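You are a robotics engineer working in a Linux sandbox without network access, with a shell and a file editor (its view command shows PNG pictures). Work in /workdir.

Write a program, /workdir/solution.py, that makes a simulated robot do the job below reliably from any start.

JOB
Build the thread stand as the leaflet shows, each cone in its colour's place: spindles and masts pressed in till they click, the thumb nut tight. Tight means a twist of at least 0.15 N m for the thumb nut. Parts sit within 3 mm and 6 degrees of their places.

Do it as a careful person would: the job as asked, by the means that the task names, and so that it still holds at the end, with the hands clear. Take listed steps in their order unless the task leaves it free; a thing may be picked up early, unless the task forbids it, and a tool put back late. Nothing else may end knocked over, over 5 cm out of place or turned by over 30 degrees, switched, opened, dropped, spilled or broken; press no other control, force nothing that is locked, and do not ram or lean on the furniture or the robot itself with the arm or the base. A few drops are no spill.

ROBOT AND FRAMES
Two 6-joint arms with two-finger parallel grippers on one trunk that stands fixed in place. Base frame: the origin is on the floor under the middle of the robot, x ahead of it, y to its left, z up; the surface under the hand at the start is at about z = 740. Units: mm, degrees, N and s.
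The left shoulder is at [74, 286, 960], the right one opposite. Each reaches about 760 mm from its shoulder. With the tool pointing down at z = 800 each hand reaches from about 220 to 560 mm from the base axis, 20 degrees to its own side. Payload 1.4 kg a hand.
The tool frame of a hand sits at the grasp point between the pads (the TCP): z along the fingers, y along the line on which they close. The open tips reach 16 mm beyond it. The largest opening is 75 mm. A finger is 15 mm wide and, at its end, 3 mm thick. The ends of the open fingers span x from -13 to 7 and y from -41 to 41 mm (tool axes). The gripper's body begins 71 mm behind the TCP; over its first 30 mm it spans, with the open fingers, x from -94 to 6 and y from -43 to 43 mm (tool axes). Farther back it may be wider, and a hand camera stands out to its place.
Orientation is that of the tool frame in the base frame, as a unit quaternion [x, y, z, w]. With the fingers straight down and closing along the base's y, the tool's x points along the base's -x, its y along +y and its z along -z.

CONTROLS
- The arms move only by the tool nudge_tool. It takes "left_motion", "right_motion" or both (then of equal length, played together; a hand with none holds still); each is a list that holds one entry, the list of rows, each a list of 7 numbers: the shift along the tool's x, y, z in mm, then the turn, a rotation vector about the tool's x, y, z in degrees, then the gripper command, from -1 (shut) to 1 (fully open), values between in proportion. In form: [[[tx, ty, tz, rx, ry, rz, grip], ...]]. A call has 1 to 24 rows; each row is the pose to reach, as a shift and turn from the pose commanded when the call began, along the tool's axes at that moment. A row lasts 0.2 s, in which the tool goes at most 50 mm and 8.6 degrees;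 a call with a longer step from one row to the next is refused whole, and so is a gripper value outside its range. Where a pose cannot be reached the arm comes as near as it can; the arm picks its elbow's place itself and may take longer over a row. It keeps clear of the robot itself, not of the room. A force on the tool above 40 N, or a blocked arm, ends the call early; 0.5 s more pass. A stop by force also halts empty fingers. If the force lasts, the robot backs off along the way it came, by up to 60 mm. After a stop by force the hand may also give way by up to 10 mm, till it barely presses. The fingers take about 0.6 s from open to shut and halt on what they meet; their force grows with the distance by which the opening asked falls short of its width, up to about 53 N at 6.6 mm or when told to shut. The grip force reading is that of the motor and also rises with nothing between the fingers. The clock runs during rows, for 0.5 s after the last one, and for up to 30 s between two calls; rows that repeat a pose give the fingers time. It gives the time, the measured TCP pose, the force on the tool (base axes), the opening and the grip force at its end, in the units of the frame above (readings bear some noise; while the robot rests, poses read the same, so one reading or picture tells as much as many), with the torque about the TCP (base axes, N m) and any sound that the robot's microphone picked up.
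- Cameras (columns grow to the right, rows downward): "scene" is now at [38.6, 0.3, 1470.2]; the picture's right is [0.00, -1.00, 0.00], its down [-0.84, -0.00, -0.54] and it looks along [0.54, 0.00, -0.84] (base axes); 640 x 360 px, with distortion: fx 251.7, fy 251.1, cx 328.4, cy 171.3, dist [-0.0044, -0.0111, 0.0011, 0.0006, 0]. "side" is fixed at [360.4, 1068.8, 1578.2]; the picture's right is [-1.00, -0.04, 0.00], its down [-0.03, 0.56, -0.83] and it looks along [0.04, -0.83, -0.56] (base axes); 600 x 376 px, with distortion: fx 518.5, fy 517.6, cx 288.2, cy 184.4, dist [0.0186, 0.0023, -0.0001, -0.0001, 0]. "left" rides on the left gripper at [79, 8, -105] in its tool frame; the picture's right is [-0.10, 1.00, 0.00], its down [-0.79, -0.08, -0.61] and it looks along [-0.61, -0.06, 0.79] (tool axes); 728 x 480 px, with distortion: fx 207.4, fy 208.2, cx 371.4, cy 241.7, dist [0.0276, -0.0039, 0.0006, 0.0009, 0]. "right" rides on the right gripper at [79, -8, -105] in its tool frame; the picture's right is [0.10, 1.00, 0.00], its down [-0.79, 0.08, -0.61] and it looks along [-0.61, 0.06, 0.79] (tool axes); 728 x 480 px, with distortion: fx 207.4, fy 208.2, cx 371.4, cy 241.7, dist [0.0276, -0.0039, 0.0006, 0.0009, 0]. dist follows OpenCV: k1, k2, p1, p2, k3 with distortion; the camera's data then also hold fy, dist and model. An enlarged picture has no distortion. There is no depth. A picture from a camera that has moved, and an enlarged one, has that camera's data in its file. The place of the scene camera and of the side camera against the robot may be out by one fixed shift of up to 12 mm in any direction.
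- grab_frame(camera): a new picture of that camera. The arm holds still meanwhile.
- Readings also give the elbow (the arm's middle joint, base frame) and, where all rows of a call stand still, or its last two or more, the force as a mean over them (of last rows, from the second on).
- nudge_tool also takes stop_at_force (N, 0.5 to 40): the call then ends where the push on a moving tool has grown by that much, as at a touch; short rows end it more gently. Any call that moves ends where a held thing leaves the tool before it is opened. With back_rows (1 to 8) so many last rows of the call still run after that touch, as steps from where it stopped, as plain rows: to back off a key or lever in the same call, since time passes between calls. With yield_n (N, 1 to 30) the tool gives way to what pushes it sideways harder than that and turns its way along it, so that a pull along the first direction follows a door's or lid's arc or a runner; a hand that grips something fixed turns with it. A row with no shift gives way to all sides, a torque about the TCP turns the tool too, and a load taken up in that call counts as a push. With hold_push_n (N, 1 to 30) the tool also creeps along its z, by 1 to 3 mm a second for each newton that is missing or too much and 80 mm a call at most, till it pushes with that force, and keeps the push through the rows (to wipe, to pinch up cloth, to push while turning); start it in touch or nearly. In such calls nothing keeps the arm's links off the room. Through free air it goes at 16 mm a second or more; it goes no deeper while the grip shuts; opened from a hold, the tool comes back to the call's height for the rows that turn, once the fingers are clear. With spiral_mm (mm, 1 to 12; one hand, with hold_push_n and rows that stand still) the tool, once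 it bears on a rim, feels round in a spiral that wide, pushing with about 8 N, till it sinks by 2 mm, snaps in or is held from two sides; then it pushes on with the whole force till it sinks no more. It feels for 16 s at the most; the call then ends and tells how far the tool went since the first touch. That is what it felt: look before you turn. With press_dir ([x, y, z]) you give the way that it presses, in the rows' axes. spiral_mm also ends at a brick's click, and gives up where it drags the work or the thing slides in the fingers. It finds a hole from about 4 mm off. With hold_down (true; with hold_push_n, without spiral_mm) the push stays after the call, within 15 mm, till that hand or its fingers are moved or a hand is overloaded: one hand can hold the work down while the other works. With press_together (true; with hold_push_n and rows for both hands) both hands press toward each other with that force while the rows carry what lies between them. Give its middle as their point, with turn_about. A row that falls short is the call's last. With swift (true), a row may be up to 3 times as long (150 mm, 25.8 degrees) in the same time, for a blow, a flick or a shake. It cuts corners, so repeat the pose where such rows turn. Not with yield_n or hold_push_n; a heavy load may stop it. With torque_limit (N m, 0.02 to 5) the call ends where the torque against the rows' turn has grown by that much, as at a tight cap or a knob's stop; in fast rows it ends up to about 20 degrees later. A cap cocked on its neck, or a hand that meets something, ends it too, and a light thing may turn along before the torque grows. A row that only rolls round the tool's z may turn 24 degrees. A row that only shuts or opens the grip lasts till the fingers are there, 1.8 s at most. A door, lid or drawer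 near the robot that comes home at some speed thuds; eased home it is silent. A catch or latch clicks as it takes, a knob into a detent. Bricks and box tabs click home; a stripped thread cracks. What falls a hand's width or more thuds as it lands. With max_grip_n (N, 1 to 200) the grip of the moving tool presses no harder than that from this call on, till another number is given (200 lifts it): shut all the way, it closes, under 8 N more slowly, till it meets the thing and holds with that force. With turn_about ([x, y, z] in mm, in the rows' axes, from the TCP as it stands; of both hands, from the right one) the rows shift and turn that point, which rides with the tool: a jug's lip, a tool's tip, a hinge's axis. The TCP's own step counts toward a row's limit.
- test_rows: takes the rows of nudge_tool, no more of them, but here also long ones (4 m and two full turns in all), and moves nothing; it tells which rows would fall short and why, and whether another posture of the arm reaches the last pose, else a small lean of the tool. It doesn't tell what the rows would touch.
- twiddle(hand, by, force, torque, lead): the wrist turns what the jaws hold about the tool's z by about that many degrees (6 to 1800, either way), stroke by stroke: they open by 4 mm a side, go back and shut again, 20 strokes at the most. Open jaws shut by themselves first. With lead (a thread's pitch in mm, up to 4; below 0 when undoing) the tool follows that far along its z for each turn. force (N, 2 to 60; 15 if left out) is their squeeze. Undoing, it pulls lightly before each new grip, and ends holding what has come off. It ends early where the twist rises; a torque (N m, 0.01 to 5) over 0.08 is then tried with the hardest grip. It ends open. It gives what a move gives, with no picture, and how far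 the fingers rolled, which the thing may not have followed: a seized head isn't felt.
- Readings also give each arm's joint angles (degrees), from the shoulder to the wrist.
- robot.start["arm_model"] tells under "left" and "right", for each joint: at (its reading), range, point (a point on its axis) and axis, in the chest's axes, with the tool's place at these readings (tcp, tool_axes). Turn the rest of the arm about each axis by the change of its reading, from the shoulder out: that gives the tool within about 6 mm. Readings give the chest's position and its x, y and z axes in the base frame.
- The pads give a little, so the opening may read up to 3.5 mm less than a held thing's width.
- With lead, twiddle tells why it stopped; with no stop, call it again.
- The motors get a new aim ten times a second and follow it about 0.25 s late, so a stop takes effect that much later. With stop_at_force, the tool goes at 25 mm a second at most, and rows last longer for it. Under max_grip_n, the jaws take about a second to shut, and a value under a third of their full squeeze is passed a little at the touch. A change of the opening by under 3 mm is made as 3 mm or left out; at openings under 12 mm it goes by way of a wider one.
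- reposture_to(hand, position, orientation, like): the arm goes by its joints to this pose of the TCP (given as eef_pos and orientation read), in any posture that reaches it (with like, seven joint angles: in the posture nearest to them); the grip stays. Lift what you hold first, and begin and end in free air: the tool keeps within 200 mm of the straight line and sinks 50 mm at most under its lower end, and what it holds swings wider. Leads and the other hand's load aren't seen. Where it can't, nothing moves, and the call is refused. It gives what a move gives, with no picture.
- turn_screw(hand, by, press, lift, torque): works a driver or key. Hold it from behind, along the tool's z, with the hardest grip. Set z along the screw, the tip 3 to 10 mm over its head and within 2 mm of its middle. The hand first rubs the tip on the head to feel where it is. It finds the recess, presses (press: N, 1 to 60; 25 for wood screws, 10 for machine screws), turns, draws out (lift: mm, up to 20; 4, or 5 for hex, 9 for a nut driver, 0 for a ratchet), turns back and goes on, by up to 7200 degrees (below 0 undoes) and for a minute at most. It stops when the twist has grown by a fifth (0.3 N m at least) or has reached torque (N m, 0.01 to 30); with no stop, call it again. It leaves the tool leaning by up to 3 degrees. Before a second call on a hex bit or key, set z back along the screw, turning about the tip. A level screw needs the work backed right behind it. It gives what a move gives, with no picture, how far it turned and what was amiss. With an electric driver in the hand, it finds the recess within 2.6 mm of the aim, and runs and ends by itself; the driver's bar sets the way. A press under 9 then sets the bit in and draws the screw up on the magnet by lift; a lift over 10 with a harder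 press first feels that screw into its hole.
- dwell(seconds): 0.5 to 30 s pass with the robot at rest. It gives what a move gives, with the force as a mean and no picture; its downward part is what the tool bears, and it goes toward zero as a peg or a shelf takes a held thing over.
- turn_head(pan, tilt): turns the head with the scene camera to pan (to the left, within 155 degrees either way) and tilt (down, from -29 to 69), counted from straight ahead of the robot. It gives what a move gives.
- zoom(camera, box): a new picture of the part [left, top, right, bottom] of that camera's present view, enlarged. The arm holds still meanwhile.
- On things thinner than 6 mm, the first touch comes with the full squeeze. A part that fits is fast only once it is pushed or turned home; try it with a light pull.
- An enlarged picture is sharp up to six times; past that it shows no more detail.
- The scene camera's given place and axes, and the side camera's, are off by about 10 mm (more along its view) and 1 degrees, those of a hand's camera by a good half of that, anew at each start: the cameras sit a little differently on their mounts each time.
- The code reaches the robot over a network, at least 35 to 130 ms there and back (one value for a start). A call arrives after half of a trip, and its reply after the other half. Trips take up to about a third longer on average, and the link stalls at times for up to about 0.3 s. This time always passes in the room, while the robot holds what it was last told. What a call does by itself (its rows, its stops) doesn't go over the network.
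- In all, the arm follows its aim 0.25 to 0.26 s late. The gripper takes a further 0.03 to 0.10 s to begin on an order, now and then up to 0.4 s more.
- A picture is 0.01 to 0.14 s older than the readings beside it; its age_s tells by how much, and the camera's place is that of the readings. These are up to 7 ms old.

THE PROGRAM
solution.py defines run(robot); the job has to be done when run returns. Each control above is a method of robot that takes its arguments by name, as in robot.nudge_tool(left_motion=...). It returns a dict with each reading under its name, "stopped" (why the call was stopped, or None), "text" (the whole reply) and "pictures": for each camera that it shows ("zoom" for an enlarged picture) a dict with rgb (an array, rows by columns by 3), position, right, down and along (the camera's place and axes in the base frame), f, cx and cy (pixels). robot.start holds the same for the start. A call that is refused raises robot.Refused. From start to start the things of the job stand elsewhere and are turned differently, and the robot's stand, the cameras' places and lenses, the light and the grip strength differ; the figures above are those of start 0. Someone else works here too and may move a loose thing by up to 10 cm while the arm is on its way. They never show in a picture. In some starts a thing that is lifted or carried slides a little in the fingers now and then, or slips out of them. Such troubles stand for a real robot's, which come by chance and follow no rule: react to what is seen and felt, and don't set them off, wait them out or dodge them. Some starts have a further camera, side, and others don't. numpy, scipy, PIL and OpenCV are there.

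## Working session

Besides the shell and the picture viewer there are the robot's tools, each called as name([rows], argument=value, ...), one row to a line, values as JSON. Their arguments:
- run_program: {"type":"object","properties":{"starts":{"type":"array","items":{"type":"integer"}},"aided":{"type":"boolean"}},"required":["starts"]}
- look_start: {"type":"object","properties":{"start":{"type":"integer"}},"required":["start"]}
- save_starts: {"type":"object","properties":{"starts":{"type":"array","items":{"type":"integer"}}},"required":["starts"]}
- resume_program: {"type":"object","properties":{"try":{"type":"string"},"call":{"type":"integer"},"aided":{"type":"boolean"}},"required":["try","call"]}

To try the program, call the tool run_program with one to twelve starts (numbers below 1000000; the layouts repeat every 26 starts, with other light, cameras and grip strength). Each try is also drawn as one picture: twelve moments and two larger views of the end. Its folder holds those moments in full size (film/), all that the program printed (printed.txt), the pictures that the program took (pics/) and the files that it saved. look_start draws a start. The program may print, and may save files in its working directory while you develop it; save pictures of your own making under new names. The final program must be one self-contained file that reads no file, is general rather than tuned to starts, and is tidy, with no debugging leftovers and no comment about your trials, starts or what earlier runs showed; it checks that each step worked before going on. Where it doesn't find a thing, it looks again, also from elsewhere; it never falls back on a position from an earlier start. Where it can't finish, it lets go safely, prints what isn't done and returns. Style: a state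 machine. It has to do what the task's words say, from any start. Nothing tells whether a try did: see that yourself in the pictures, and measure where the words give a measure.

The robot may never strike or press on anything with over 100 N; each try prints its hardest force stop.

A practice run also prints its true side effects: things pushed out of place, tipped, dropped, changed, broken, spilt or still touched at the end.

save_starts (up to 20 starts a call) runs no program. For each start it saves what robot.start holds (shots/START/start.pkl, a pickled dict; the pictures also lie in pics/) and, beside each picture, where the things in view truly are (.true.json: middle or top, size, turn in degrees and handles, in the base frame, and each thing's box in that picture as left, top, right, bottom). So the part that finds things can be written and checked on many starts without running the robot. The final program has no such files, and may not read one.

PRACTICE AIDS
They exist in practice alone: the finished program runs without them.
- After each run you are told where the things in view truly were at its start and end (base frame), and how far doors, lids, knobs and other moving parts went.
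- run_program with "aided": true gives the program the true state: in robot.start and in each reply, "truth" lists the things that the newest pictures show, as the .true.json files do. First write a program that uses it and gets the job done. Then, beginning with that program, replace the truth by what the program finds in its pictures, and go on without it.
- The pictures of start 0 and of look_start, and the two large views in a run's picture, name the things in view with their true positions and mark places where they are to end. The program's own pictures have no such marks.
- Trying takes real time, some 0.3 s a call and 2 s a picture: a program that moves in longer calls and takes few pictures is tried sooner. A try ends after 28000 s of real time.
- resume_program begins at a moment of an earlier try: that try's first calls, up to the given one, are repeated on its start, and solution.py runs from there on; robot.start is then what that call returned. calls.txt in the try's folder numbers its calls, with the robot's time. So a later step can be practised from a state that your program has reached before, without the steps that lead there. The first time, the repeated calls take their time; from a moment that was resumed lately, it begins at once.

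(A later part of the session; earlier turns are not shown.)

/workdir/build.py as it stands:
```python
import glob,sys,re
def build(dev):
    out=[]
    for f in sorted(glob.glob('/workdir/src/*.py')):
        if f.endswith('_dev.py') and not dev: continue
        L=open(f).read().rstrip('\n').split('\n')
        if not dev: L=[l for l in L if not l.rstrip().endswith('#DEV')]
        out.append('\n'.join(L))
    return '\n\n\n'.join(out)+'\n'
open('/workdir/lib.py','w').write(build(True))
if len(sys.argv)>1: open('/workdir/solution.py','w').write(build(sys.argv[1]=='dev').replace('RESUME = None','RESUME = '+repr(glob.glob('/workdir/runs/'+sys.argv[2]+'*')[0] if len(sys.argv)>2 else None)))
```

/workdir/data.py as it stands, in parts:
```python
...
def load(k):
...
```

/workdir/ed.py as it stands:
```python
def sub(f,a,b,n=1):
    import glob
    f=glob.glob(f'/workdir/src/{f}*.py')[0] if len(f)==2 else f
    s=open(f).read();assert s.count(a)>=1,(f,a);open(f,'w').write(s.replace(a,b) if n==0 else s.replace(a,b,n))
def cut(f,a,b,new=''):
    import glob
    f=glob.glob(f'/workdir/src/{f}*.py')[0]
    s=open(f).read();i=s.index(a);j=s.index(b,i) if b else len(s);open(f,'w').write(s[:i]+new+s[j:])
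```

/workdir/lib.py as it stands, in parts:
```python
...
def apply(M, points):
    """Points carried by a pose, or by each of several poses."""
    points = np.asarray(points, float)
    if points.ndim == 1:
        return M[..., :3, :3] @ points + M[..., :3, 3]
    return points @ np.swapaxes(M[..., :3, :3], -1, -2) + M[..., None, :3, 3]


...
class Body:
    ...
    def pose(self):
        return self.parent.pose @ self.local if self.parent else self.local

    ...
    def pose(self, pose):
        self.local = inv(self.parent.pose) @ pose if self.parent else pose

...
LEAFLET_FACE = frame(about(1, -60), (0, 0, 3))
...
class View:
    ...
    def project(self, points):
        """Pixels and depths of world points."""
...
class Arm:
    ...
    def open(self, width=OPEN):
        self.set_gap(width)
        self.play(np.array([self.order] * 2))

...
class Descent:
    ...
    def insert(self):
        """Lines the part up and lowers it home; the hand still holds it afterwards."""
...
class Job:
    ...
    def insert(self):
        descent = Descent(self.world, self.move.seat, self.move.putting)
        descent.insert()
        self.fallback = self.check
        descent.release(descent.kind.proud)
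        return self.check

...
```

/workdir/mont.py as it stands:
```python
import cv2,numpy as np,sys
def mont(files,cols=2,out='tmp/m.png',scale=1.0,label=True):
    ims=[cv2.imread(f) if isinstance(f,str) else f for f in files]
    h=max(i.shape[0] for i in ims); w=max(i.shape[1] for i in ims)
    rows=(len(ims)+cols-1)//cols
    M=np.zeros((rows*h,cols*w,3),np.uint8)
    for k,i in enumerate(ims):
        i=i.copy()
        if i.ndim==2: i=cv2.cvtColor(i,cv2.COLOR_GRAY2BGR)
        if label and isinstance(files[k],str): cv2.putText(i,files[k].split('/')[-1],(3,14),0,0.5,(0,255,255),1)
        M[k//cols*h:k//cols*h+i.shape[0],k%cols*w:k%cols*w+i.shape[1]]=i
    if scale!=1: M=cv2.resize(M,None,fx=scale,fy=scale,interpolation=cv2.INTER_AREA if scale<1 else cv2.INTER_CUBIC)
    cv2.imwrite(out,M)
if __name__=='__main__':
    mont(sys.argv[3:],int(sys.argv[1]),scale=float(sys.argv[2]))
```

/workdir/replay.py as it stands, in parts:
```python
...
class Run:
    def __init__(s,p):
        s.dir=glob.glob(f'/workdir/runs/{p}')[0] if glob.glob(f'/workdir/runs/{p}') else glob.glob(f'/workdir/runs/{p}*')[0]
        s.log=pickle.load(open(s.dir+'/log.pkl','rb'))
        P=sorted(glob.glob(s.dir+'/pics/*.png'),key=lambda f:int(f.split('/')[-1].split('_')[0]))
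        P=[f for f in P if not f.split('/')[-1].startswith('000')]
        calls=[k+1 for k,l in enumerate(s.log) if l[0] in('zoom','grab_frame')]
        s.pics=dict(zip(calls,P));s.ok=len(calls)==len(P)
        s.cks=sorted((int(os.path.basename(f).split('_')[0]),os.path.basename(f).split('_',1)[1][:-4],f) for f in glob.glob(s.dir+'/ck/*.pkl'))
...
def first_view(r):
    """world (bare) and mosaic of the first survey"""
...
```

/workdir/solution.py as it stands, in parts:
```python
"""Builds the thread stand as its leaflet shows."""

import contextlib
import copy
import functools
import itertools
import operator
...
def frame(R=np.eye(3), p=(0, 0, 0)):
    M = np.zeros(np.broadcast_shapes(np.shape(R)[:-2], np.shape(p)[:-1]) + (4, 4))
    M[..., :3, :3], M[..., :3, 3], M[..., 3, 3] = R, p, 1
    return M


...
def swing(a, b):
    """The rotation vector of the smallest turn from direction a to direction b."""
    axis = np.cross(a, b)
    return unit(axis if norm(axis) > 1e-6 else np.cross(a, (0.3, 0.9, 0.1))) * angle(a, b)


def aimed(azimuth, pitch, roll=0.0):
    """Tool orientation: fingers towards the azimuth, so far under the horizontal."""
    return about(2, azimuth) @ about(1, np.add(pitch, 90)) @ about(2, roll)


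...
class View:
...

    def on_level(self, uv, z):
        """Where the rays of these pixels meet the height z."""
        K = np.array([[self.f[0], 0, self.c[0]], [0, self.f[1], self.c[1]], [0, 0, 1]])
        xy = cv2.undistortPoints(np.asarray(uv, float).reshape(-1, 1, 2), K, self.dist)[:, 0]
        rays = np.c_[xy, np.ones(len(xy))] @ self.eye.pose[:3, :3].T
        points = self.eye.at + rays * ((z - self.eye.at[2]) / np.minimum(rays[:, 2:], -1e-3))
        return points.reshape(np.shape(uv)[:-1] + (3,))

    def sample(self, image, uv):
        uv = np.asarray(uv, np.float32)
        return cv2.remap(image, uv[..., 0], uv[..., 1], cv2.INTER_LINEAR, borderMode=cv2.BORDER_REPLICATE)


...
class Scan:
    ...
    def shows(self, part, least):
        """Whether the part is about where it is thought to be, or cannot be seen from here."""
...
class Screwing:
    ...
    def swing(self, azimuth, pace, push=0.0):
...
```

```bash
cd /workdir && grep -n "[^._a-z]swing(\|turned(\|wrap(\|between(\|heading(" solution.py | cut -c1-110 | head -20; python3 - <<'E'
from ed import *
cut('30','    def on_level(','    def sample(')
E
grep -n "PEG_HEIGHT\|\.solid(\|\.index\b" solution.py | wc -l
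```

```text
89:def turned(A, vector, pivot):
95:def between(A, B, count):
109:def heading(degrees):
113:def wrap(degrees, period=360.0):
117:def swing(a, b):
150:    return np.array([c + radius * heading(90 * k + a)[:2] for k, c in enumerate(inner) for a in range(0, 9
234:                out = heading(bearing(eye) + side * np.degrees(np.arccos(np.clip(cosine, -1, 1))))
381:        out, side = heading(45 * k), heading(45 * k + 90)
1121:        return self.model.solve(between(start, pose, int(max(norm(d[:3]) / 8, norm(d[3:]) / 3)) + 1))
2189:        poses = [moved(turned(tool, EZ * t, pivot), EZ * h + d) for h, d, t in zip(heights, offsets, twis
2196:        self.push(np.full(len(t), self.height), 1.5, heading(t * 1080) * radius[:, None], twists)
2255:        spun -= 0 if self.kind.round else wrap(spun, 360 / len(self.kind.spins))
2278:    ways = heading(outward + 180 + np.arange(-60, 61, 15))[:, None] * np.arange(4, 52, 2)[:, None]
2435:    def swing(self, azimuth, pace, push=0.0):
15
```

```bash
cd /workdir && python3 - <<'E'
from ed import *
cut('10','def swing(a, b):','def aimed(')
sub('00','"""Builds the thread stand as its leaflet shows."""','''"""Builds the thread stand as its leaflet shows.

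The head camera finds the parts by colour and proves them by their edges. The hand cameras measure each part
before it is gripped, in the fingers and in its place, and at the same time correct the arms' readings.
`Job`, at the end, is the state machine. Units: mm, degrees, N; poses are 4 x 4 matrices in the base frame.
"""''')
E
python3 build.py final && python3 tmp/unused.py; python3 -c "import solution" && cp solution.py tmp/final_v1.py
```

```text
(no output)
```

run_program(starts=[200,201,202,203,204,205,206,207,208,209,210,211])

```text
start 200: the program ran to its end; ended at 1336 s after 704 calls; force stops 0; side effects: none; picture: runs/033_start200/film.png
truly, at the start (base frame, mm): cone dish middle [508.0, 259.0, 754.0], turned 75.0 degrees; cone holder middle [357.0, 199.0, 771.0], turned -38.0 degrees; navy thread cone middle [373.0, 36.0, 801.0], turned -10.0 degrees; cone dish middle [492.0, 400.0, 745.0], turned 0.0 degrees; cone holder middle [329.0, 362.0, 771.0], turned 139.0 degrees; pink thread cone middle [640.0, 85.0, 801.0], turned 5.0 degrees; cone dish middle [480.0, 144.0, 754.0], turned -90.0 degrees; cone holder middle [581.0, 233.0, 771.0], turned 60.0 degrees; yellow thread cone middle [605.0, 364.0, 801.0], turned 178.0 degrees; thread guide middle [604.0, -445.0, 757.0], turned -115.0 degrees; spacer collar middle [380.0, -415.0, 761.0], turned -90.0 degrees; spindle middle [380.0, -240.0, 802.0], turned -90.0 degrees; spindle middle [380.0, -295.0, 802.0], turned -90.0 degrees; spindle middle [380.0, -350.0, 802.0], turned -90.0 degrees; black mast middle [455.0, -250.0, 818.0], turned -90.0 degrees; silver mast middle [455.0, -325.0, 826.0], turned -90.0 degrees
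truly, at the end (base frame, mm): cone dish middle [501.0, -51.0, 774.0], turned 73.0 degrees; cone holder middle [500.0, -50.0, 795.0], turned -57.0 degrees; navy thread cone middle [500.0, 35.0, 825.0], turned -2.0 degrees; cone dish middle [501.0, -135.0, 774.0], turned -131.0 degrees; cone holder middle [500.0, -136.0, 795.0], turned 91.0 degrees; pink thread cone middle [500.0, -51.0, 825.0], turned -34.0 degrees; cone dish middle [501.0, 35.0, 774.0], turned -130.0 degrees; cone holder middle [501.0, 35.0, 795.0], turned 12.0 degrees; yellow thread cone middle [500.0, -136.0, 825.0], turned 157.0 degrees; thread guide middle [536.0, -50.0, 1002.0], turned -91.0 degrees; spacer collar middle [568.0, -51.0, 1014.0], turned -75.0 degrees; spindle middle [500.0, -50.0, 805.0], turned -80.0 degrees; spindle middle [501.0, 35.0, 805.0], turned -60.0 degrees; spindle middle [500.0, -135.0, 805.0], turned -49.0 degrees; black mast middle [567.0, -50.0, 838.0], turned -90.0 degrees; silver mast middle [567.0, -50.0, 956.0], turned -90.0 degrees
The thread stand is built and its nut is tight.

start 201: the program ran to its end; ended at 1507 s after 872 calls; force stops 0; side effects: none; picture: runs/033_start201/film.png
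truly, at the start (base frame, mm): cone dish middle [787.0, 347.0, 745.0], turned -162.0 degrees; cone holder middle [610.0, 307.0, 771.0], turned -158.0 degrees; navy thread cone middle [544.0, 243.0, 801.0], turned -2.0 degrees; cone dish middle [543.0, 151.0, 754.0], turned -51.0 degrees; cone holder middle [672.0, 179.0, 771.0], turned 89.0 degrees; pink thread cone middle [417.0, -63.0, 801.0], turned 165.0 degrees; cone dish middle [457.0, 55.0, 754.0], turned 168.0 degrees; cone holder middle [449.0, 257.0, 771.0], turned 67.0 degrees; yellow thread cone middle [457.0, 413.0, 792.0], turned -6.0 degrees; thread guide middle [640.0, -357.0, 757.0], turned 162.0 degrees; spacer collar middle [430.0, -415.0, 761.0], turned -90.0 degrees; spindle middle [430.0, -240.0, 802.0], turned -90.0 degrees; spindle middle [430.0, -295.0, 802.0], turned -90.0 degrees; spindle middle [430.0, -350.0, 802.0], turned -90.0 degrees; black mast middle [505.0, -250.0, 818.0], turned -90.0 degrees; silver mast middle [505.0, -325.0, 826.0], turned -90.0 degrees
truly, at the end (base frame, mm): cone dish middle [549.0, -135.0, 774.0], turned 167.0 degrees; cone holder middle [549.0, -135.0, 795.0], turned 169.0 degrees; navy thread cone middle [549.0, 37.0, 825.0], turned -13.0 degrees; cone dish middle [549.0, -50.0, 774.0], turned -63.0 degrees; cone holder middle [549.0, -50.0, 795.0], turned 67.0 degrees; pink thread cone middle [548.0, -51.0, 825.0], turned 174.0 degrees; cone dish middle [549.0, 35.0, 774.0], turned 167.0 degrees; yellow thread cone middle [548.0, -135.0, 825.0], turned -47.0 degrees; thread guide middle [585.0, -49.0, 1002.0], turned -93.0 degrees; spacer collar middle [617.0, -51.0, 1014.0], turned -55.0 degrees; spindle middle [550.0, -50.0, 805.0], turned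 -71.0 degrees; spindle middle [549.0, -135.0, 805.0], turned -71.0 degrees; spindle middle [550.0, 35.0, 805.0], turned -29.0 degrees; black mast middle [616.0, -50.0, 838.0], turned -89.0 degrees; silver mast middle [616.0, -50.0, 956.0], turned -90.0 degrees; thumb nut middle [616.0, -50.0, 1025.0], turned -39.0 degrees
The thread stand is built and its nut is tight.

start 202: the program ran to its end; ended at 1312 s after 765 calls; force stops 0; side effects: none; picture: runs/033_start202/film.png
truly, at the start (base frame, mm): cone dish middle [431.0, 439.0, 745.0], turned -92.0 degrees; cone holder middle [725.0, 297.0, 762.0], turned -102.0 degrees; navy thread cone middle [629.0, 164.0, 801.0], turned 144.0 degrees; cone dish middle [387.0, 67.0, 754.0], turned 57.0 degrees; cone holder middle [522.0, 409.0, 762.0], turned -42.0 degrees; pink thread cone middle [465.0, 303.0, 801.0], turned 150.0 degrees; cone dish middle [407.0, -96.0, 754.0], turned 65.0 degrees; cone holder middle [508.0, 215.0, 771.0], turned -1.0 degrees; yellow thread cone middle [571.0, 303.0, 801.0], turned 118.0 degrees; thread guide middle [615.0, -402.0, 757.0], turned 162.0 degrees; spacer collar middle [380.0, -415.0, 761.0], turned -90.0 degrees; spindle middle [380.0, -240.0, 802.0], turned -90.0 degrees; spindle middle [380.0, -295.0, 802.0], turned -90.0 degrees; spindle middle [380.0, -350.0, 802.0], turned -90.0 degrees; black mast middle [455.0, -250.0, 818.0], turned -90.0 degrees; silver mast middle [455.0, -325.0, 826.0], turned -90.0 degrees
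truly, at the end (base frame, mm): cone dish middle [500.0, -135.0, 774.0], turned -133.0 degrees; cone holder middle [500.0, -135.0, 795.0], turned -108.0 degrees; navy thread cone middle [499.0, 35.0, 825.0], turned 124.0 degrees; cone dish middle [501.0, -50.0, 774.0], turned 25.0 degrees; cone holder middle [499.0, -50.0, 795.0], turned -81.0 degrees; pink thread cone middle [499.0, -50.0, 825.0], turned 110.0 degrees; cone dish middle [501.0, 36.0, 774.0], turned 73.0 degrees; cone holder middle [500.0, 35.0, 795.0], turned -35.0 degrees; yellow thread cone middle [501.0, -134.0, 825.0], turned 107.0 degrees; thread guide middle [535.0, -50.0, 1002.0], turned -91.0 degrees; spacer collar middle [568.0, -50.0, 1014.0], turned -50.0 degrees; spindle middle [500.0, -50.0, 805.0], turned -59.0 degrees; spindle middle [500.0, -135.0, 805.0], turned -71.0 degrees; spindle middle [500.0, 35.0, 805.0], turned -52.0 degrees; black mast middle [567.0, -50.0, 838.0], turned -90.0 degrees; silver mast middle [567.0, -50.0, 956.0], turned -90.0 degrees
The thread stand is built and its nut is tight.

start 203: the program ran to its end; ended at 1243 s after 702 calls; force stops 0; side effects: none; picture: runs/033_start203/film.png
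truly, at the start (base frame, mm): cone dish middle [490.0, 227.0, 754.0], turned 96.0 degrees; cone holder middle [384.0, 287.0, 771.0], turned 33.0 degrees; navy thread cone middle [361.0, 78.0, 801.0], turned -35.0 degrees; cone dish middle [612.0, 344.0, 750.0], turned 177.0 degrees; cone holder middle [557.0, 79.0, 771.0], turned 69.0 degrees; pink thread cone middle [349.0, -21.0, 801.0], turned -72.0 degrees; cone dish middle [512.0, 353.0, 745.0], turned -108.0 degrees; cone holder middle [459.0, 152.0, 771.0], turned -113.0 degrees; yellow thread cone middle [382.0, 176.0, 801.0], turned 174.0 degrees; thread guide middle [626.0, -425.0, 757.0], turned -177.0 degrees; spacer collar middle [380.0, -465.0, 761.0], turned -90.0 degrees; spindle middle [380.0, -290.0, 802.0], turned -90.0 degrees; spindle middle [380.0, -345.0, 802.0], turned -90.0 degrees; spindle middle [380.0, -400.0, 802.0], turned -90.0 degrees; black mast middle [455.0, -300.0, 818.0], turned -90.0 degrees; silver mast middle [455.0, -375.0, 826.0], turned -90.0 degrees
truly, at the end (base frame, mm): cone dish middle [499.0, -186.0, 774.0], turned 70.0 degrees; cone holder middle [500.0, -186.0, 795.0], turned -45.0 degrees; navy thread cone middle [498.0, -15.0, 825.0], turned -87.0 degrees; cone dish middle [499.0, -100.0, 774.0], turned 87.0 degrees; cone holder middle [499.0, -100.0, 795.0], turned 65.0 degrees; pink thread cone middle [499.0, -99.0, 825.0], turned -63.0 degrees; cone dish middle [499.0, -16.0, 774.0], turned 150.0 degrees; cone holder middle [499.0, -15.0, 795.0], turned -144.0 degrees; yellow thread cone middle [499.0, -187.0, 825.0], turned 124.0 degrees; thread guide middle [535.0, -99.0, 1002.0], turned -92.0 degrees; spacer collar middle [567.0, -101.0, 1014.0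], turned -8.0 degrees; spindle middle [500.0, -100.0, 805.0], turned -69.0 degrees; spindle middle [500.0, -185.0, 805.0], turned -90.0 degrees; spindle middle [500.0, -15.0, 805.0], turned -42.0 degrees; black mast middle [567.0, -100.0, 838.0], turned -90.0 degrees; silver mast middle [567.0, -100.0, 956.0], turned -90.0 degrees
The thread stand is built and its nut is tight.

start 204: the program ran to its end; ended at 1640 s after 1009 calls; force stops 0; side effects: none; picture: runs/033_start204/film.png
truly, at the start (base frame, mm): cone dish middle [456.0, 430.0, 752.0], turned 77.0 degrees; cone holder middle [659.0, 495.0, 762.0], turned -154.0 degrees; navy thread cone middle [578.0, 294.0, 801.0], turned -23.0 degrees; cone dish middle [753.0, 338.0, 745.0], turned -155.0 degrees; cone holder middle [423.0, 17.0, 771.0], turned -128.0 degrees; pink thread cone middle [659.0, 190.0, 801.0], turned -135.0 degrees; cone dish middle [392.0, -97.0, 754.0], turned 117.0 degrees; cone holder middle [383.0, 128.0, 771.0], turned -9.0 degrees; yellow thread cone middle [550.0, 208.0, 801.0], turned 79.0 degrees; thread guide middle [653.0, -275.0, 757.0], turned -2.0 degrees; spacer collar middle [430.0, -365.0, 761.0], turned -90.0 degrees; spindle middle [430.0, -190.0, 802.0], turned -90.0 degrees; spindle middle [430.0, -245.0, 802.0], turned -90.0 degrees; spindle middle [430.0, -300.0, 802.0], turned -90.0 degrees; black mast middle [505.0, -200.0, 818.0], turned -90.0 degrees; silver mast middle [505.0, -275.0, 826.0], turned -90.0 degrees
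truly, at the end (base frame, mm): cone dish middle [519.0, 86.0, 774.0], turned -12.0 degrees; cone holder middle [520.0, 0.0, 795.0], turned 146.0 degrees; navy thread cone middle [517.0, 86.0, 825.0], turned -43.0 degrees; cone dish middle [521.0, -84.0, 774.0], turned -161.0 degrees; cone holder middle [519.0, 86.0, 795.0], turned -126.0 degrees; pink thread cone middle [519.0, -1.0, 825.0], turned 173.0 degrees; cone dish middle [520.0, 1.0, 774.0], turned 143.0 degrees; cone holder middle [520.0, -84.0, 795.0], turned -21.0 degrees; yellow thread cone middle [518.0, -84.0, 825.0], turned 79.0 degrees; thread guide middle [555.0, 2.0, 1002.0], turned -91.0 degrees; spacer collar middle [588.0, 1.0, 1014.0], turned -41.0 degrees; spindle middle [520.0, 1.0, 805.0], turned -59.0 degrees; spindle middle [520.0, 86.0, 805.0], turned -50.0 degrees; spindle middle [521.0, -84.0, 805.0], turned -71.0 degrees; black mast middle [587.0, 1.0, 838.0], turned -89.0 degrees; silver mast middle [587.0, 1.0, 956.0], turned -90.0 degrees
The thread stand is built and its nut is tight.

start 205: the program ran to its end; ended at 1285 s after 762 calls; force stops 0; side effects: none; picture: runs/033_start205/film.png
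truly, at the start (base frame, mm): cone dish middle [385.0, 439.0, 745.0], turned 107.0 degrees; cone holder middle [478.0, 410.0, 762.0], turned -176.0 degrees; navy thread cone middle [473.0, 144.0, 801.0], turned 166.0 degrees; cone dish middle [329.0, 300.0, 754.0], turned -58.0 degrees; cone holder middle [380.0, 53.0, 771.0], turned 10.0 degrees; pink thread cone middle [396.0, -70.0, 801.0], turned -15.0 degrees; cone dish middle [669.0, 231.0, 750.0], turned -71.0 degrees; cone holder middle [643.0, 140.0, 771.0], turned 137.0 degrees; yellow thread cone middle [605.0, 367.0, 801.0], turned 128.0 degrees; thread guide middle [578.0, -340.0, 757.0], turned -90.0 degrees; spacer collar middle [380.0, -415.0, 761.0], turned -90.0 degrees; spindle middle [380.0, -240.0, 802.0], turned -90.0 degrees; spindle middle [380.0, -295.0, 802.0], turned -90.0 degrees; spindle middle [380.0, -350.0, 802.0], turned -90.0 degrees; black mast middle [455.0, -250.0, 818.0], turned -90.0 degrees; silver mast middle [455.0, -325.0, 826.0], turned -90.0 degrees
truly, at the end (base frame, mm): cone dish middle [499.0, -50.0, 774.0], turned 79.0 degrees; cone holder middle [500.0, 34.0, 795.0], turned 148.0 degrees; navy thread cone middle [500.0, 33.0, 825.0], turned 157.0 degrees; cone dish middle [499.0, -135.0, 774.0], turned -129.0 degrees; cone holder middle [499.0, -50.0, 795.0], turned -11.0 degrees; pink thread cone middle [498.0, -51.0, 825.0], turned -4.0 degrees; cone dish middle [499.0, 35.0, 774.0], turned -98.0 degrees; cone holder middle [499.0, -135.0, 795.0], turned 89.0 degrees; yellow thread cone middle [499.0, -135.0, 825.0], turned 49.0 degrees; thread guide middle [535.0, -49.0, 1002.0], turned -92.0 degrees; spacer collar middle [567.0, -50.0, 1014.0], turned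 -23.0 degrees; spindle middle [500.0, -50.0, 805.0], turned -60.0 degrees; spindle middle [499.0, -135.0, 805.0], turned -70.0 degrees; spindle middle [500.0, 35.0, 805.0], turned -53.0 degrees; black mast middle [567.0, -50.0, 838.0], turned -90.0 degrees; silver mast middle [567.0, -50.0, 956.0], turned -90.0 degrees
The thread stand is built and its nut is tight.

start 206: the program ran to its end; ended at 1261 s after 693 calls; force stops 0; side effects: none; picture: runs/033_start206/film.png
truly, at the start (base frame, mm): cone dish middle [414.0, 394.0, 745.0], turned -149.0 degrees; cone holder middle [422.0, 233.0, 771.0], turned 105.0 degrees; navy thread cone middle [601.0, 136.0, 801.0], turned -141.0 degrees; cone dish middle [539.0, 340.0, 751.0], turned -76.0 degrees; cone holder middle [526.0, 264.0, 771.0], turned -16.0 degrees; pink thread cone middle [504.0, 108.0, 801.0], turned -2.0 degrees; cone dish middle [408.0, -205.0, 754.0], turned 85.0 degrees; cone holder middle [414.0, -90.0, 771.0], turned 85.0 degrees; yellow thread cone middle [704.0, 361.0, 762.0], turned 138.0 degrees; thread guide middle [552.0, -436.0, 757.0], turned -87.0 degrees; spacer collar middle [380.0, -465.0, 761.0], turned -90.0 degrees; spindle middle [380.0, -290.0, 802.0], turned -90.0 degrees; spindle middle [380.0, -345.0, 802.0], turned -90.0 degrees; spindle middle [380.0, -400.0, 802.0], turned -90.0 degrees; black mast middle [455.0, -300.0, 818.0], turned -90.0 degrees; silver mast middle [455.0, -375.0, 826.0], turned -90.0 degrees
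truly, at the end (base frame, mm): cone dish middle [499.0, -14.0, 774.0], turned 155.0 degrees; cone holder middle [499.0, -185.0, 795.0], turned 66.0 degrees; navy thread cone middle [498.0, -14.0, 825.0], turned -161.0 degrees; cone dish middle [499.0, -184.0, 774.0], turned -106.0 degrees; cone holder middle [499.0, -15.0, 795.0], turned -33.0 degrees; pink thread cone middle [498.0, -101.0, 825.0], turned -23.0 degrees; cone dish middle [500.0, -99.0, 774.0], turned 114.0 degrees; cone holder middle [499.0, -100.0, 795.0], turned 89.0 degrees; yellow thread cone middle [499.0, -185.0, 825.0], turned 31.0 degrees; thread guide middle [535.0, -99.0, 1002.0], turned -92.0 degrees; spacer collar middle [567.0, -101.0, 1014.0], turned -50.0 degrees; spindle middle [499.0, -185.0, 805.0], turned -90.0 degrees; spindle middle [500.0, -15.0, 805.0], turned -35.0 degrees; spindle middle [500.0, -100.0, 805.0], turned -53.0 degrees; black mast middle [567.0, -100.0, 838.0], turned -89.0 degrees; silver mast middle [566.0, -100.0, 956.0], turned -90.0 degrees
The thread stand is built and its nut is tight.

start 207: the program ran to its end; ended at 1381 s after 798 calls; force stops 0; side effects: none; picture: runs/033_start207/film.png
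truly, at the start (base frame, mm): cone dish middle [483.0, 387.0, 751.0], turned 133.0 degrees; cone holder middle [445.0, 168.0, 771.0], turned -128.0 degrees; navy thread cone middle [458.0, 96.0, 801.0], turned -104.0 degrees; cone dish middle [525.0, 174.0, 754.0], turned -4.0 degrees; cone holder middle [760.0, 314.0, 762.0], turned -130.0 degrees; pink thread cone middle [616.0, 219.0, 801.0], turned -168.0 degrees; cone dish middle [699.0, 437.0, 745.0], turned 31.0 degrees; cone holder middle [400.0, -60.0, 771.0], turned 48.0 degrees; yellow thread cone middle [635.0, 320.0, 801.0], turned -90.0 degrees; thread guide middle [635.0, -356.0, 757.0], turned -164.0 degrees; spacer collar middle [430.0, -415.0, 761.0], turned -90.0 degrees; spindle middle [430.0, -240.0, 802.0], turned -90.0 degrees; spindle middle [430.0, -295.0, 802.0], turned -90.0 degrees; spindle middle [430.0, -350.0, 802.0], turned -90.0 degrees; black mast middle [505.0, -250.0, 818.0], turned -90.0 degrees; silver mast middle [505.0, -325.0, 826.0], turned -90.0 degrees
truly, at the end (base frame, mm): cone dish middle [530.0, 26.0, 774.0], turned 71.0 degrees; navy thread cone middle [529.0, 26.0, 825.0], turned -104.0 degrees; cone dish middle [531.0, -60.0, 774.0], turned -6.0 degrees; cone holder middle [530.0, -144.0, 795.0], turned -148.0 degrees; pink thread cone middle [530.0, -61.0, 825.0], turned 161.0 degrees; cone dish middle [529.0, -144.0, 774.0], turned 9.0 degrees; cone holder middle [530.0, -60.0, 795.0], turned 55.0 degrees; yellow thread cone middle [529.0, -145.0, 825.0], turned -102.0 degrees; thread guide middle [565.0, -59.0, 1002.0], turned -92.0 degrees; spacer collar middle [598.0, -60.0, 1014.0], turned -53.0 degrees; spindle middle [530.0, -59.0, 805.0], turned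 -80.0 degrees; spindle middle [530.0, 26.0, 805.0], turned -62.0 degrees; spindle middle [530.0, -144.0, 805.0], turned -59.0 degrees; black mast middle [597.0, -60.0, 838.0], turned -90.0 degrees; silver mast middle [597.0, -60.0, 956.0], turned -90.0 degrees; thumb nut middle [597.0, -60.0, 1025.0], turned -124.0 degrees
The thread stand is built and its nut is tight.

start 208: the program ran to its end; ended at 1313 s after 697 calls; force stops 0; side effects: none; picture: runs/033_start208/film.png
truly, at the start (base frame, mm): cone dish middle [357.0, 343.0, 750.0], turned -169.0 degrees; cone holder middle [326.0, 29.0, 771.0], turned 15.0 degrees; navy thread cone middle [702.0, 185.0, 792.0], turned 54.0 degrees; cone dish middle [568.0, 101.0, 754.0], turned -35.0 degrees; cone holder middle [720.0, 309.0, 762.0], turned 75.0 degrees; pink thread cone middle [473.0, 371.0, 792.0], turned 176.0 degrees; cone dish middle [356.0, 257.0, 754.0], turned 5.0 degrees; cone holder middle [523.0, 180.0, 771.0], turned 39.0 degrees; yellow thread cone middle [518.0, 258.0, 801.0], turned -105.0 degrees; thread guide middle [538.0, -512.0, 757.0], turned -72.0 degrees; spacer collar middle [380.0, -465.0, 761.0], turned -90.0 degrees; spindle middle [380.0, -290.0, 802.0], turned -90.0 degrees; spindle middle [380.0, -345.0, 802.0], turned -90.0 degrees; spindle middle [380.0, -400.0, 802.0], turned -90.0 degrees; black mast middle [455.0, -300.0, 818.0], turned -90.0 degrees; silver mast middle [455.0, -375.0, 826.0], turned -90.0 degrees
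truly, at the end (base frame, mm): cone dish middle [499.0, -185.0, 774.0], turned 114.0 degrees; cone holder middle [499.0, -15.0, 795.0], turned -13.0 degrees; navy thread cone middle [499.0, -16.0, 825.0], turned 26.0 degrees; cone dish middle [499.0, -15.0, 774.0], turned -54.0 degrees; cone holder middle [500.0, -184.0, 795.0], turned 36.0 degrees; pink thread cone middle [501.0, -100.0, 825.0], turned 128.0 degrees; cone dish middle [499.0, -100.0, 774.0], turned -43.0 degrees; yellow thread cone middle [500.0, -184.0, 825.0], turned -124.0 degrees; thread guide middle [535.0, -99.0, 1002.0], turned -92.0 degrees; spacer collar middle [567.0, -101.0, 1014.0], turned -50.0 degrees; spindle middle [500.0, -15.0, 805.0], turned -59.0 degrees; spindle middle [500.0, -185.0, 805.0], turned -69.0 degrees; spindle middle [500.0, -100.0, 805.0], turned -48.0 degrees; black mast middle [567.0, -100.0, 838.0], turned -89.0 degrees; silver mast middle [567.0, -100.0, 956.0], turned -91.0 degrees; thumb nut middle [567.0, -100.0, 1025.0], turned -124.0 degrees
The thread stand is built and its nut is tight.

start 209: the program ran to its end; ended at 1529 s after 850 calls; force stops 0; side effects: none; picture: runs/033_start209/film.png
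truly, at the start (base frame, mm): cone dish middle [503.0, 395.0, 754.0], turned 61.0 degrees; cone holder middle [514.0, 306.0, 771.0], turned -113.0 degrees; navy thread cone middle [676.0, 207.0, 801.0], turned 72.0 degrees; cone dish middle [712.0, 342.0, 751.0], turned -7.0 degrees; cone holder middle [410.0, 318.0, 771.0], turned -15.0 degrees; pink thread cone middle [411.0, 186.0, 801.0], turned -107.0 degrees; cone dish middle [450.0, -99.0, 754.0], turned 82.0 degrees; cone holder middle [420.0, 400.0, 771.0], turned 134.0 degrees; yellow thread cone middle [597.0, 459.0, 792.0], turned -64.0 degrees; thread guide middle [630.0, -340.0, 757.0], turned -91.0 degrees; spacer collar middle [430.0, -365.0, 761.0], turned -90.0 degrees; spindle middle [430.0, -190.0, 802.0], turned -90.0 degrees; spindle middle [430.0, -245.0, 802.0], turned -90.0 degrees; spindle middle [430.0, -300.0, 802.0], turned -90.0 degrees; black mast middle [505.0, -200.0, 818.0], turned -90.0 degrees; silver mast middle [505.0, -275.0, 826.0], turned -90.0 degrees
truly, at the end (base frame, mm): cone dish middle [534.0, 62.0, 774.0], turned 20.0 degrees; cone holder middle [532.0, -22.0, 795.0], turned -158.0 degrees; navy thread cone middle [533.0, 63.0, 825.0], turned 61.0 degrees; cone dish middle [529.0, -108.0, 774.0], turned -35.0 degrees; cone holder middle [529.0, -107.0, 795.0], turned -83.0 degrees; pink thread cone middle [533.0, -23.0, 825.0], turned -129.0 degrees; cone dish middle [532.0, -22.0, 774.0], turned 102.0 degrees; cone holder middle [534.0, 63.0, 795.0], turned 111.0 degrees; yellow thread cone middle [528.0, -106.0, 825.0], turned -90.0 degrees; thread guide middle [567.0, -22.0, 1002.0], turned -95.0 degrees; spindle middle [532.0, -23.0, 805.0], turned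 -73.0 degrees; spindle middle [530.0, -108.0, 805.0], turned -83.0 degrees; spindle middle [534.0, 62.0, 805.0], turned -52.0 degrees; black mast middle [599.0, -24.0, 838.0], turned -92.0 degrees; silver mast middle [599.0, -24.0, 956.0], turned -93.0 degrees; thumb nut middle [599.0, -24.0, 1025.0], turned 37.0 degrees
The thread stand is built and its nut is tight.

start 210: the program ran to its end; ended at 1441 s after 762 calls; force stops 0; side effects: none; picture: runs/033_start210/film.png
truly, at the start (base frame, mm): cone dish middle [445.0, 172.0, 754.0], turned 157.0 degrees; cone holder middle [602.0, 256.0, 771.0], turned -58.0 degrees; navy thread cone middle [678.0, 447.0, 801.0], turned -165.0 degrees; cone dish middle [688.0, 282.0, 754.0], turned 2.0 degrees; cone holder middle [484.0, 398.0, 771.0], turned -4.0 degrees; pink thread cone middle [425.0, 546.0, 792.0], turned -156.0 degrees; cone dish middle [390.0, 288.0, 754.0], turned -86.0 degrees; cone holder middle [430.0, -8.0, 771.0], turned 71.0 degrees; yellow thread cone middle [549.0, 513.0, 792.0], turned 150.0 degrees; thread guide middle [646.0, -294.0, 757.0], turned 122.0 degrees; spacer collar middle [430.0, -315.0, 761.0], turned -90.0 degrees; spindle middle [430.0, -140.0, 802.0], turned -90.0 degrees; spindle middle [430.0, -195.0, 802.0], turned -90.0 degrees; spindle middle [430.0, -250.0, 802.0], turned -90.0 degrees; black mast middle [505.0, -150.0, 818.0], turned -90.0 degrees; silver mast middle [505.0, -225.0, 826.0], turned -90.0 degrees
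truly, at the end (base frame, mm): cone dish middle [550.0, 135.0, 774.0], turned 158.0 degrees; cone holder middle [549.0, 51.0, 795.0], turned -78.0 degrees; navy thread cone middle [549.0, 136.0, 825.0], turned 166.0 degrees; cone dish middle [549.0, 50.0, 774.0], turned -5.0 degrees; cone holder middle [549.0, -34.0, 795.0], turned -44.0 degrees; pink thread cone middle [551.0, 51.0, 825.0], turned 146.0 degrees; cone dish middle [549.0, -35.0, 774.0], turned -136.0 degrees; cone holder middle [549.0, 136.0, 795.0], turned 67.0 degrees; yellow thread cone middle [550.0, -34.0, 825.0], turned 122.0 degrees; thread guide middle [585.0, 51.0, 1002.0], turned -92.0 degrees; spacer collar middle [617.0, 50.0, 1014.0], turned -15.0 degrees; spindle middle [549.0, 50.0, 805.0], turned -61.0 degrees; spindle middle [549.0, 135.0, 805.0], turned -50.0 degrees; spindle middle [549.0, -35.0, 805.0], turned -70.0 degrees; black mast middle [616.0, 50.0, 838.0], turned -90.0 degrees; silver mast middle [616.0, 50.0, 956.0], turned -91.0 degrees
The thread stand is built and its nut is tight.

start 211: the program ran to its end; ended at 1239 s after 693 calls; force stops 0; side effects: none; picture: runs/033_start211/film.png
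truly, at the start (base frame, mm): cone dish middle [354.0, 20.0, 754.0], turned 109.0 degrees; cone holder middle [416.0, 286.0, 771.0], turned 162.0 degrees; navy thread cone middle [495.0, 152.0, 801.0], turned 154.0 degrees; cone dish middle [414.0, 379.0, 745.0], turned 28.0 degrees; cone holder middle [702.0, 190.0, 762.0], turned 65.0 degrees; pink thread cone middle [529.0, 353.0, 792.0], turned -25.0 degrees; cone dish middle [651.0, 291.0, 753.0], turned -86.0 degrees; cone holder middle [380.0, 105.0, 771.0], turned -90.0 degrees; yellow thread cone middle [627.0, 81.0, 801.0], turned 29.0 degrees; thread guide middle [549.0, -355.0, 757.0], turned -84.0 degrees; spacer collar middle [380.0, -465.0, 761.0], turned -90.0 degrees; spindle middle [380.0, -290.0, 802.0], turned -90.0 degrees; spindle middle [380.0, -345.0, 802.0], turned -90.0 degrees; spindle middle [380.0, -400.0, 802.0], turned -90.0 degrees; black mast middle [455.0, -300.0, 818.0], turned -90.0 degrees; silver mast middle [455.0, -375.0, 826.0], turned -90.0 degrees
truly, at the end (base frame, mm): cone dish middle [500.0, -100.0, 774.0], turned 69.0 degrees; cone holder middle [499.0, -185.0, 795.0], turned 102.0 degrees; navy thread cone middle [498.0, -15.0, 825.0], turned 134.0 degrees; cone dish middle [500.0, -185.0, 774.0], turned -31.0 degrees; cone holder middle [500.0, -15.0, 795.0], turned 36.0 degrees; pink thread cone middle [500.0, -100.0, 825.0], turned -75.0 degrees; cone dish middle [500.0, -16.0, 774.0], turned -107.0 degrees; cone holder middle [500.0, -100.0, 795.0], turned -116.0 degrees; yellow thread cone middle [499.0, -185.0, 825.0], turned 28.0 degrees; thread guide middle [535.0, -99.0, 1002.0], turned -93.0 degrees; spacer collar middle [567.0, -101.0, 1014.0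], turned -9.0 degrees; spindle middle [500.0, -185.0, 805.0], turned -89.0 degrees; spindle middle [500.0, -15.0, 805.0], turned -48.0 degrees; spindle middle [500.0, -100.0, 805.0], turned -50.0 degrees; black mast middle [567.0, -100.0, 838.0], turned -90.0 degrees; silver mast middle [567.0, -100.0, 956.0], turned -90.0 degrees
The thread stand is built and its nut is tight.
```

```bash
cd /workdir; cmp solution.py tmp/final_v1.py && echo same; ls runs/033_start200 runs/033_start200/film; python3 - <<'E'
import cv2,glob
im=cv2.imread('runs/033_start200/film.png');print(im.shape)
E
tail -3 runs/033_start204/calls.txt | cut -c1-250
```

```text
same
runs/033_start200:
calls.txt
film
film.png
pics
printed.txt
solution.py

runs/033_start200/film:
00_0s.png
01_48s.png
02_100s.png
03_158s.png
04_222s.png
05_311s.png
06_484s.png
07_668s.png
08_828s.png
09_972s.png
10_1200s.png
11_1336s.png
(1000, 1280, 3)
1007 1640.3 s zoom
1008 1640.4 s zoom
1009 1640.5 s zoom
```

View /workdir/runs/033_start204/film.png

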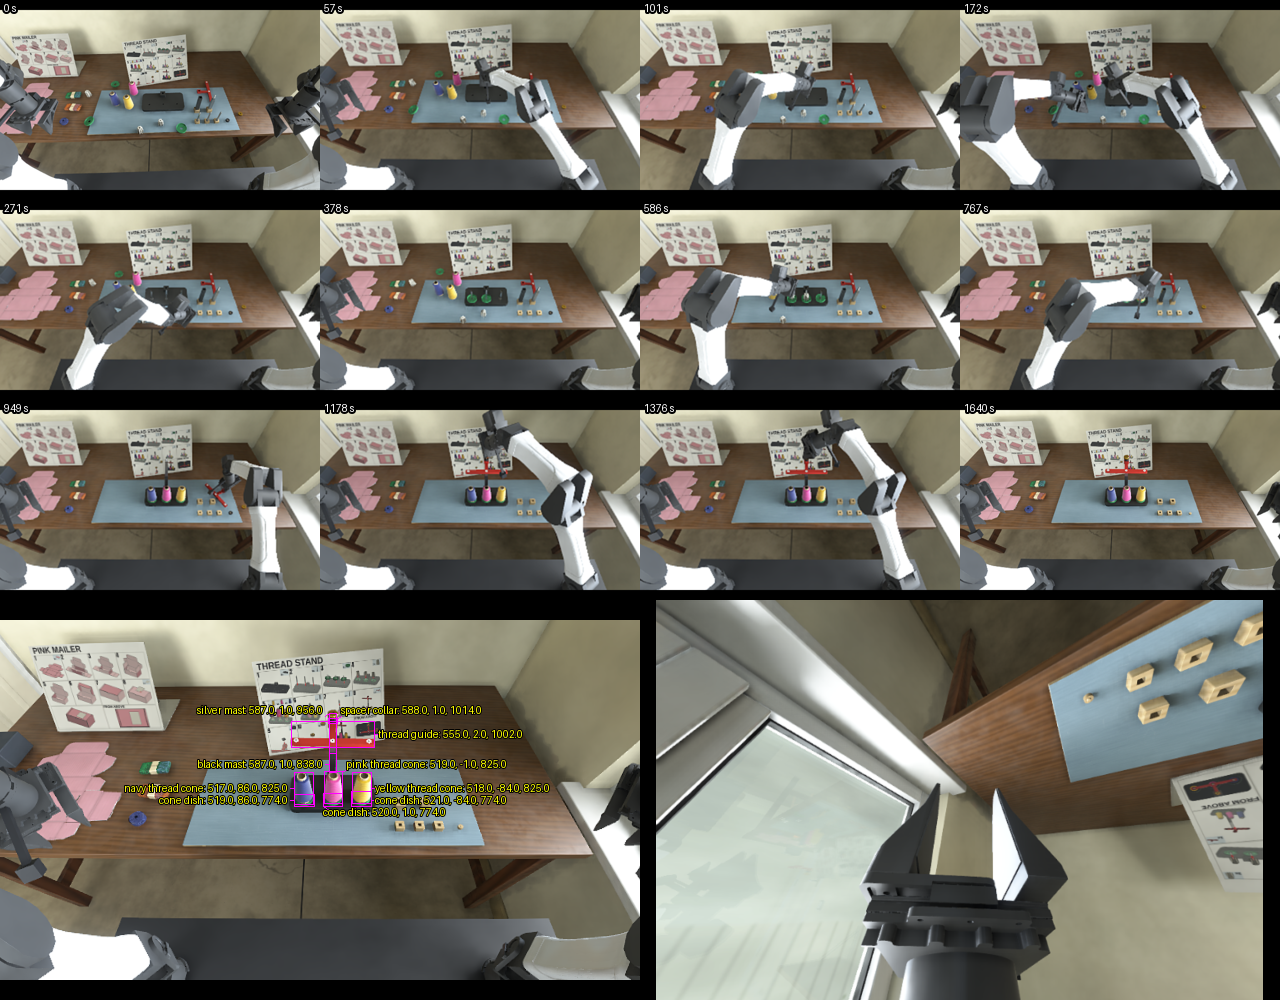

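```bash
cd /workdir && for d in runs/033_*; do echo "$d $(grep -ci 'left the tool\|stopped' $d/calls.txt) $(cat $d/printed.txt | head -2 | tr '\n' ' ')"; done; awk '{$1="";$2="";$3="";print}' runs/033_start204/calls.txt | sort | uniq -c | sort -rn | head; python3 - <<'E'
import cv2,glob,json,numpy as np
tiles=[]
ends={200:(567,-50),201:(616,-50),202:(567,-50),203:(567,-100),204:(587,1),205:(567,-50),206:(567,-100),207:(597,-60),208:(567,-100),209:(599,-24),210:(616,50),211:(567,-100)}
for s,(x,y) in ends.items():
    P=sorted(glob.glob(f'runs/033_start{s}/pics/*.png'),key=lambda f:int(f.split('/')[-1].split('_')[0]))
    # last hand-camera closeup
    for f in P[::-1]:
        d=json.load(open(f.replace('.png','.json')))
        if d['position'][2]<1300: break
    im=cv2.imread(f)[::-1,::-1].copy();im=cv2.resize(im,(364,240));cv2.putText(im,str(s),(5,20),0,.7,(0,255,255),2)
    tiles.append(im)
cv2.imwrite('tmp/m.png',np.vstack([np.hstack(tiles[k:k+4]) for k in (0,4,8)]))
E
```

```text
runs/033_start200 0 The thread stand is built and its nut is tight. 
runs/033_start201 0 The thread stand is built and its nut is tight. 
runs/033_start202 0 The thread stand is built and its nut is tight. 
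runs/033_start203 0 The thread stand is built and its nut is tight. 
runs/033_start204 0 The thread stand is built and its nut is tight. 
runs/033_start205 0 The thread stand is built and its nut is tight. 
runs/033_start206 0 The thread stand is built and its nut is tight. 
runs/033_start207 0 The thread stand is built and its nut is tight. 
runs/033_start208 0 The thread stand is built and its nut is tight. 
runs/033_start209 0 The thread stand is built and its nut is tight. 
runs/033_start210 0 The thread stand is built and its nut is tight. 
runs/033_start211 0 The thread stand is built and its nut is tight. 
    697    nudge_tool
    290    zoom
     15    grab_frame
      3    reposture_to
      3    dwell
      1    turn_head
```

View /workdir/tmp/m.png

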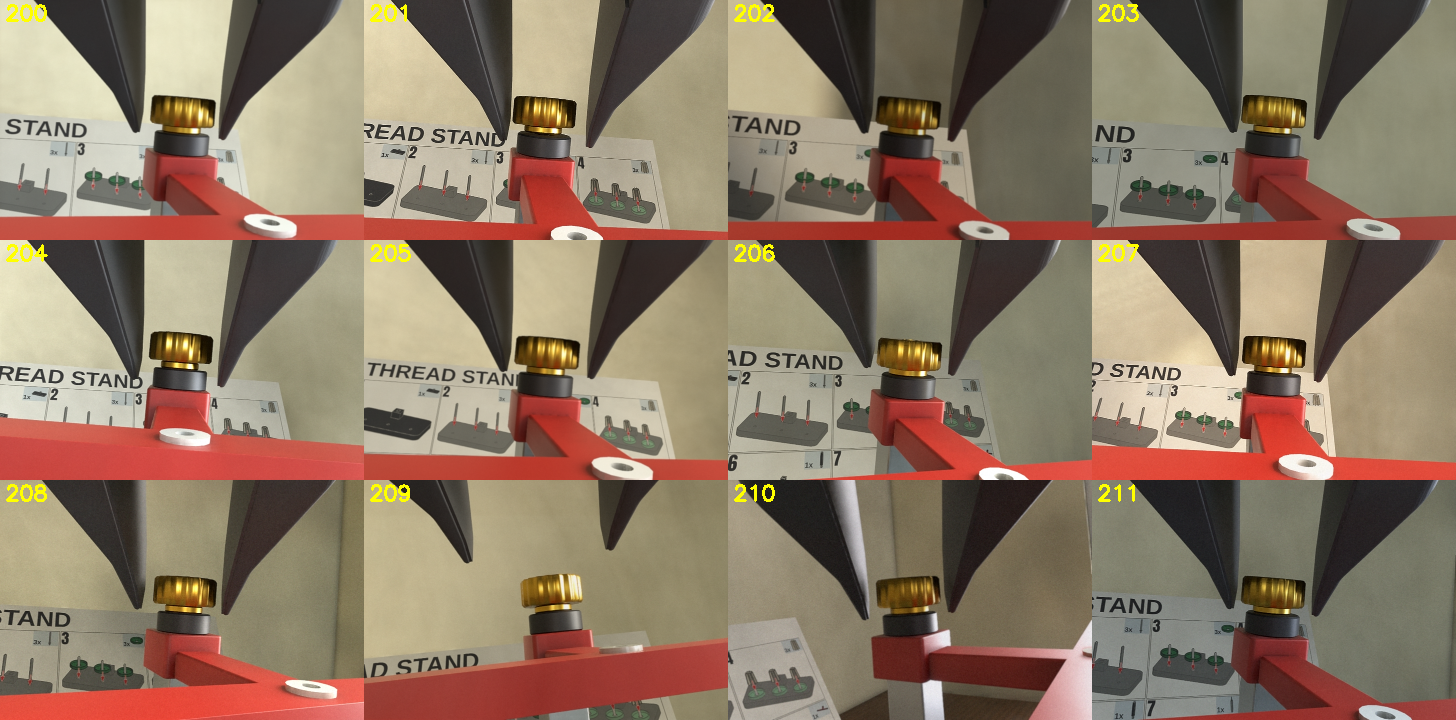

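```bash
cd /workdir && for d in runs/033_*; do echo "$d dwells at: $(grep dwell $d/calls.txt | awk '{printf "%s ", $1}')"; done; cat > tmp/leaf.py <<'E'
import sys;sys.path.insert(0,'/workdir')
from replay import *
import re
got={}
for d in sorted(glob.glob('/workdir/runs/0[23]*_start*'),reverse=True):
    s=int(d.split('start')[-1])
    if s%26 in got or not os.path.exists(d+'/log.pkl'): continue
    try:
        r=Run(os.path.basename(d));w,v=first_view(r)
    except Exception as e: continue
    if not w.leaflet: continue
    a,b=np.meshgrid(np.linspace(300,0,300),np.linspace(211,-211,422),indexing='ij')
    P=apply(w.leaflet.pose@LEAFLET_FACE,np.c_[a.ravel(),b.ravel(),0*a.ravel()]).reshape(300,422,3)
    im=v.sample(v.rgb,v.project(P)[0])[:,:,::-1].copy()
    t=cv2.resize(im[110:215,0:112],None,fx=1.8,fy=1.8,interpolation=cv2.INTER_CUBIC);cv2.putText(t,str(s%26),(3,185),0,.6,(0,0,255),2)
    got[s%26]=t
print(sorted(got),len(got))
T=[got[k] for k in sorted(got)];T+=[0*T[0]]*(-len(T)%7)
cv2.imwrite('/workdir/tmp/m.png',np.vstack([np.hstack(T[k:k+7]) for k in range(0,len(T),7)]))
E
python3 tmp/leaf.py
```

```text
runs/033_start200 dwells at: 167 
runs/033_start201 dwells at: 
runs/033_start202 dwells at: 
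runs/033_start203 dwells at: 145 
runs/033_start204 dwells at: 247 306 904 
runs/033_start205 dwells at: 
runs/033_start206 dwells at: 
runs/033_start207 dwells at: 
runs/033_start208 dwells at: 
runs/033_start209 dwells at: 190 251 
runs/033_start210 dwells at: 
runs/033_start211 dwells at: 
[0, 1, 2, 3, 4, 5, 6, 7, 8, 9, 10, 11, 12, 13, 14, 15, 16, 17, 18, 19, 20, 21, 22, 23, 24, 25] 26
```

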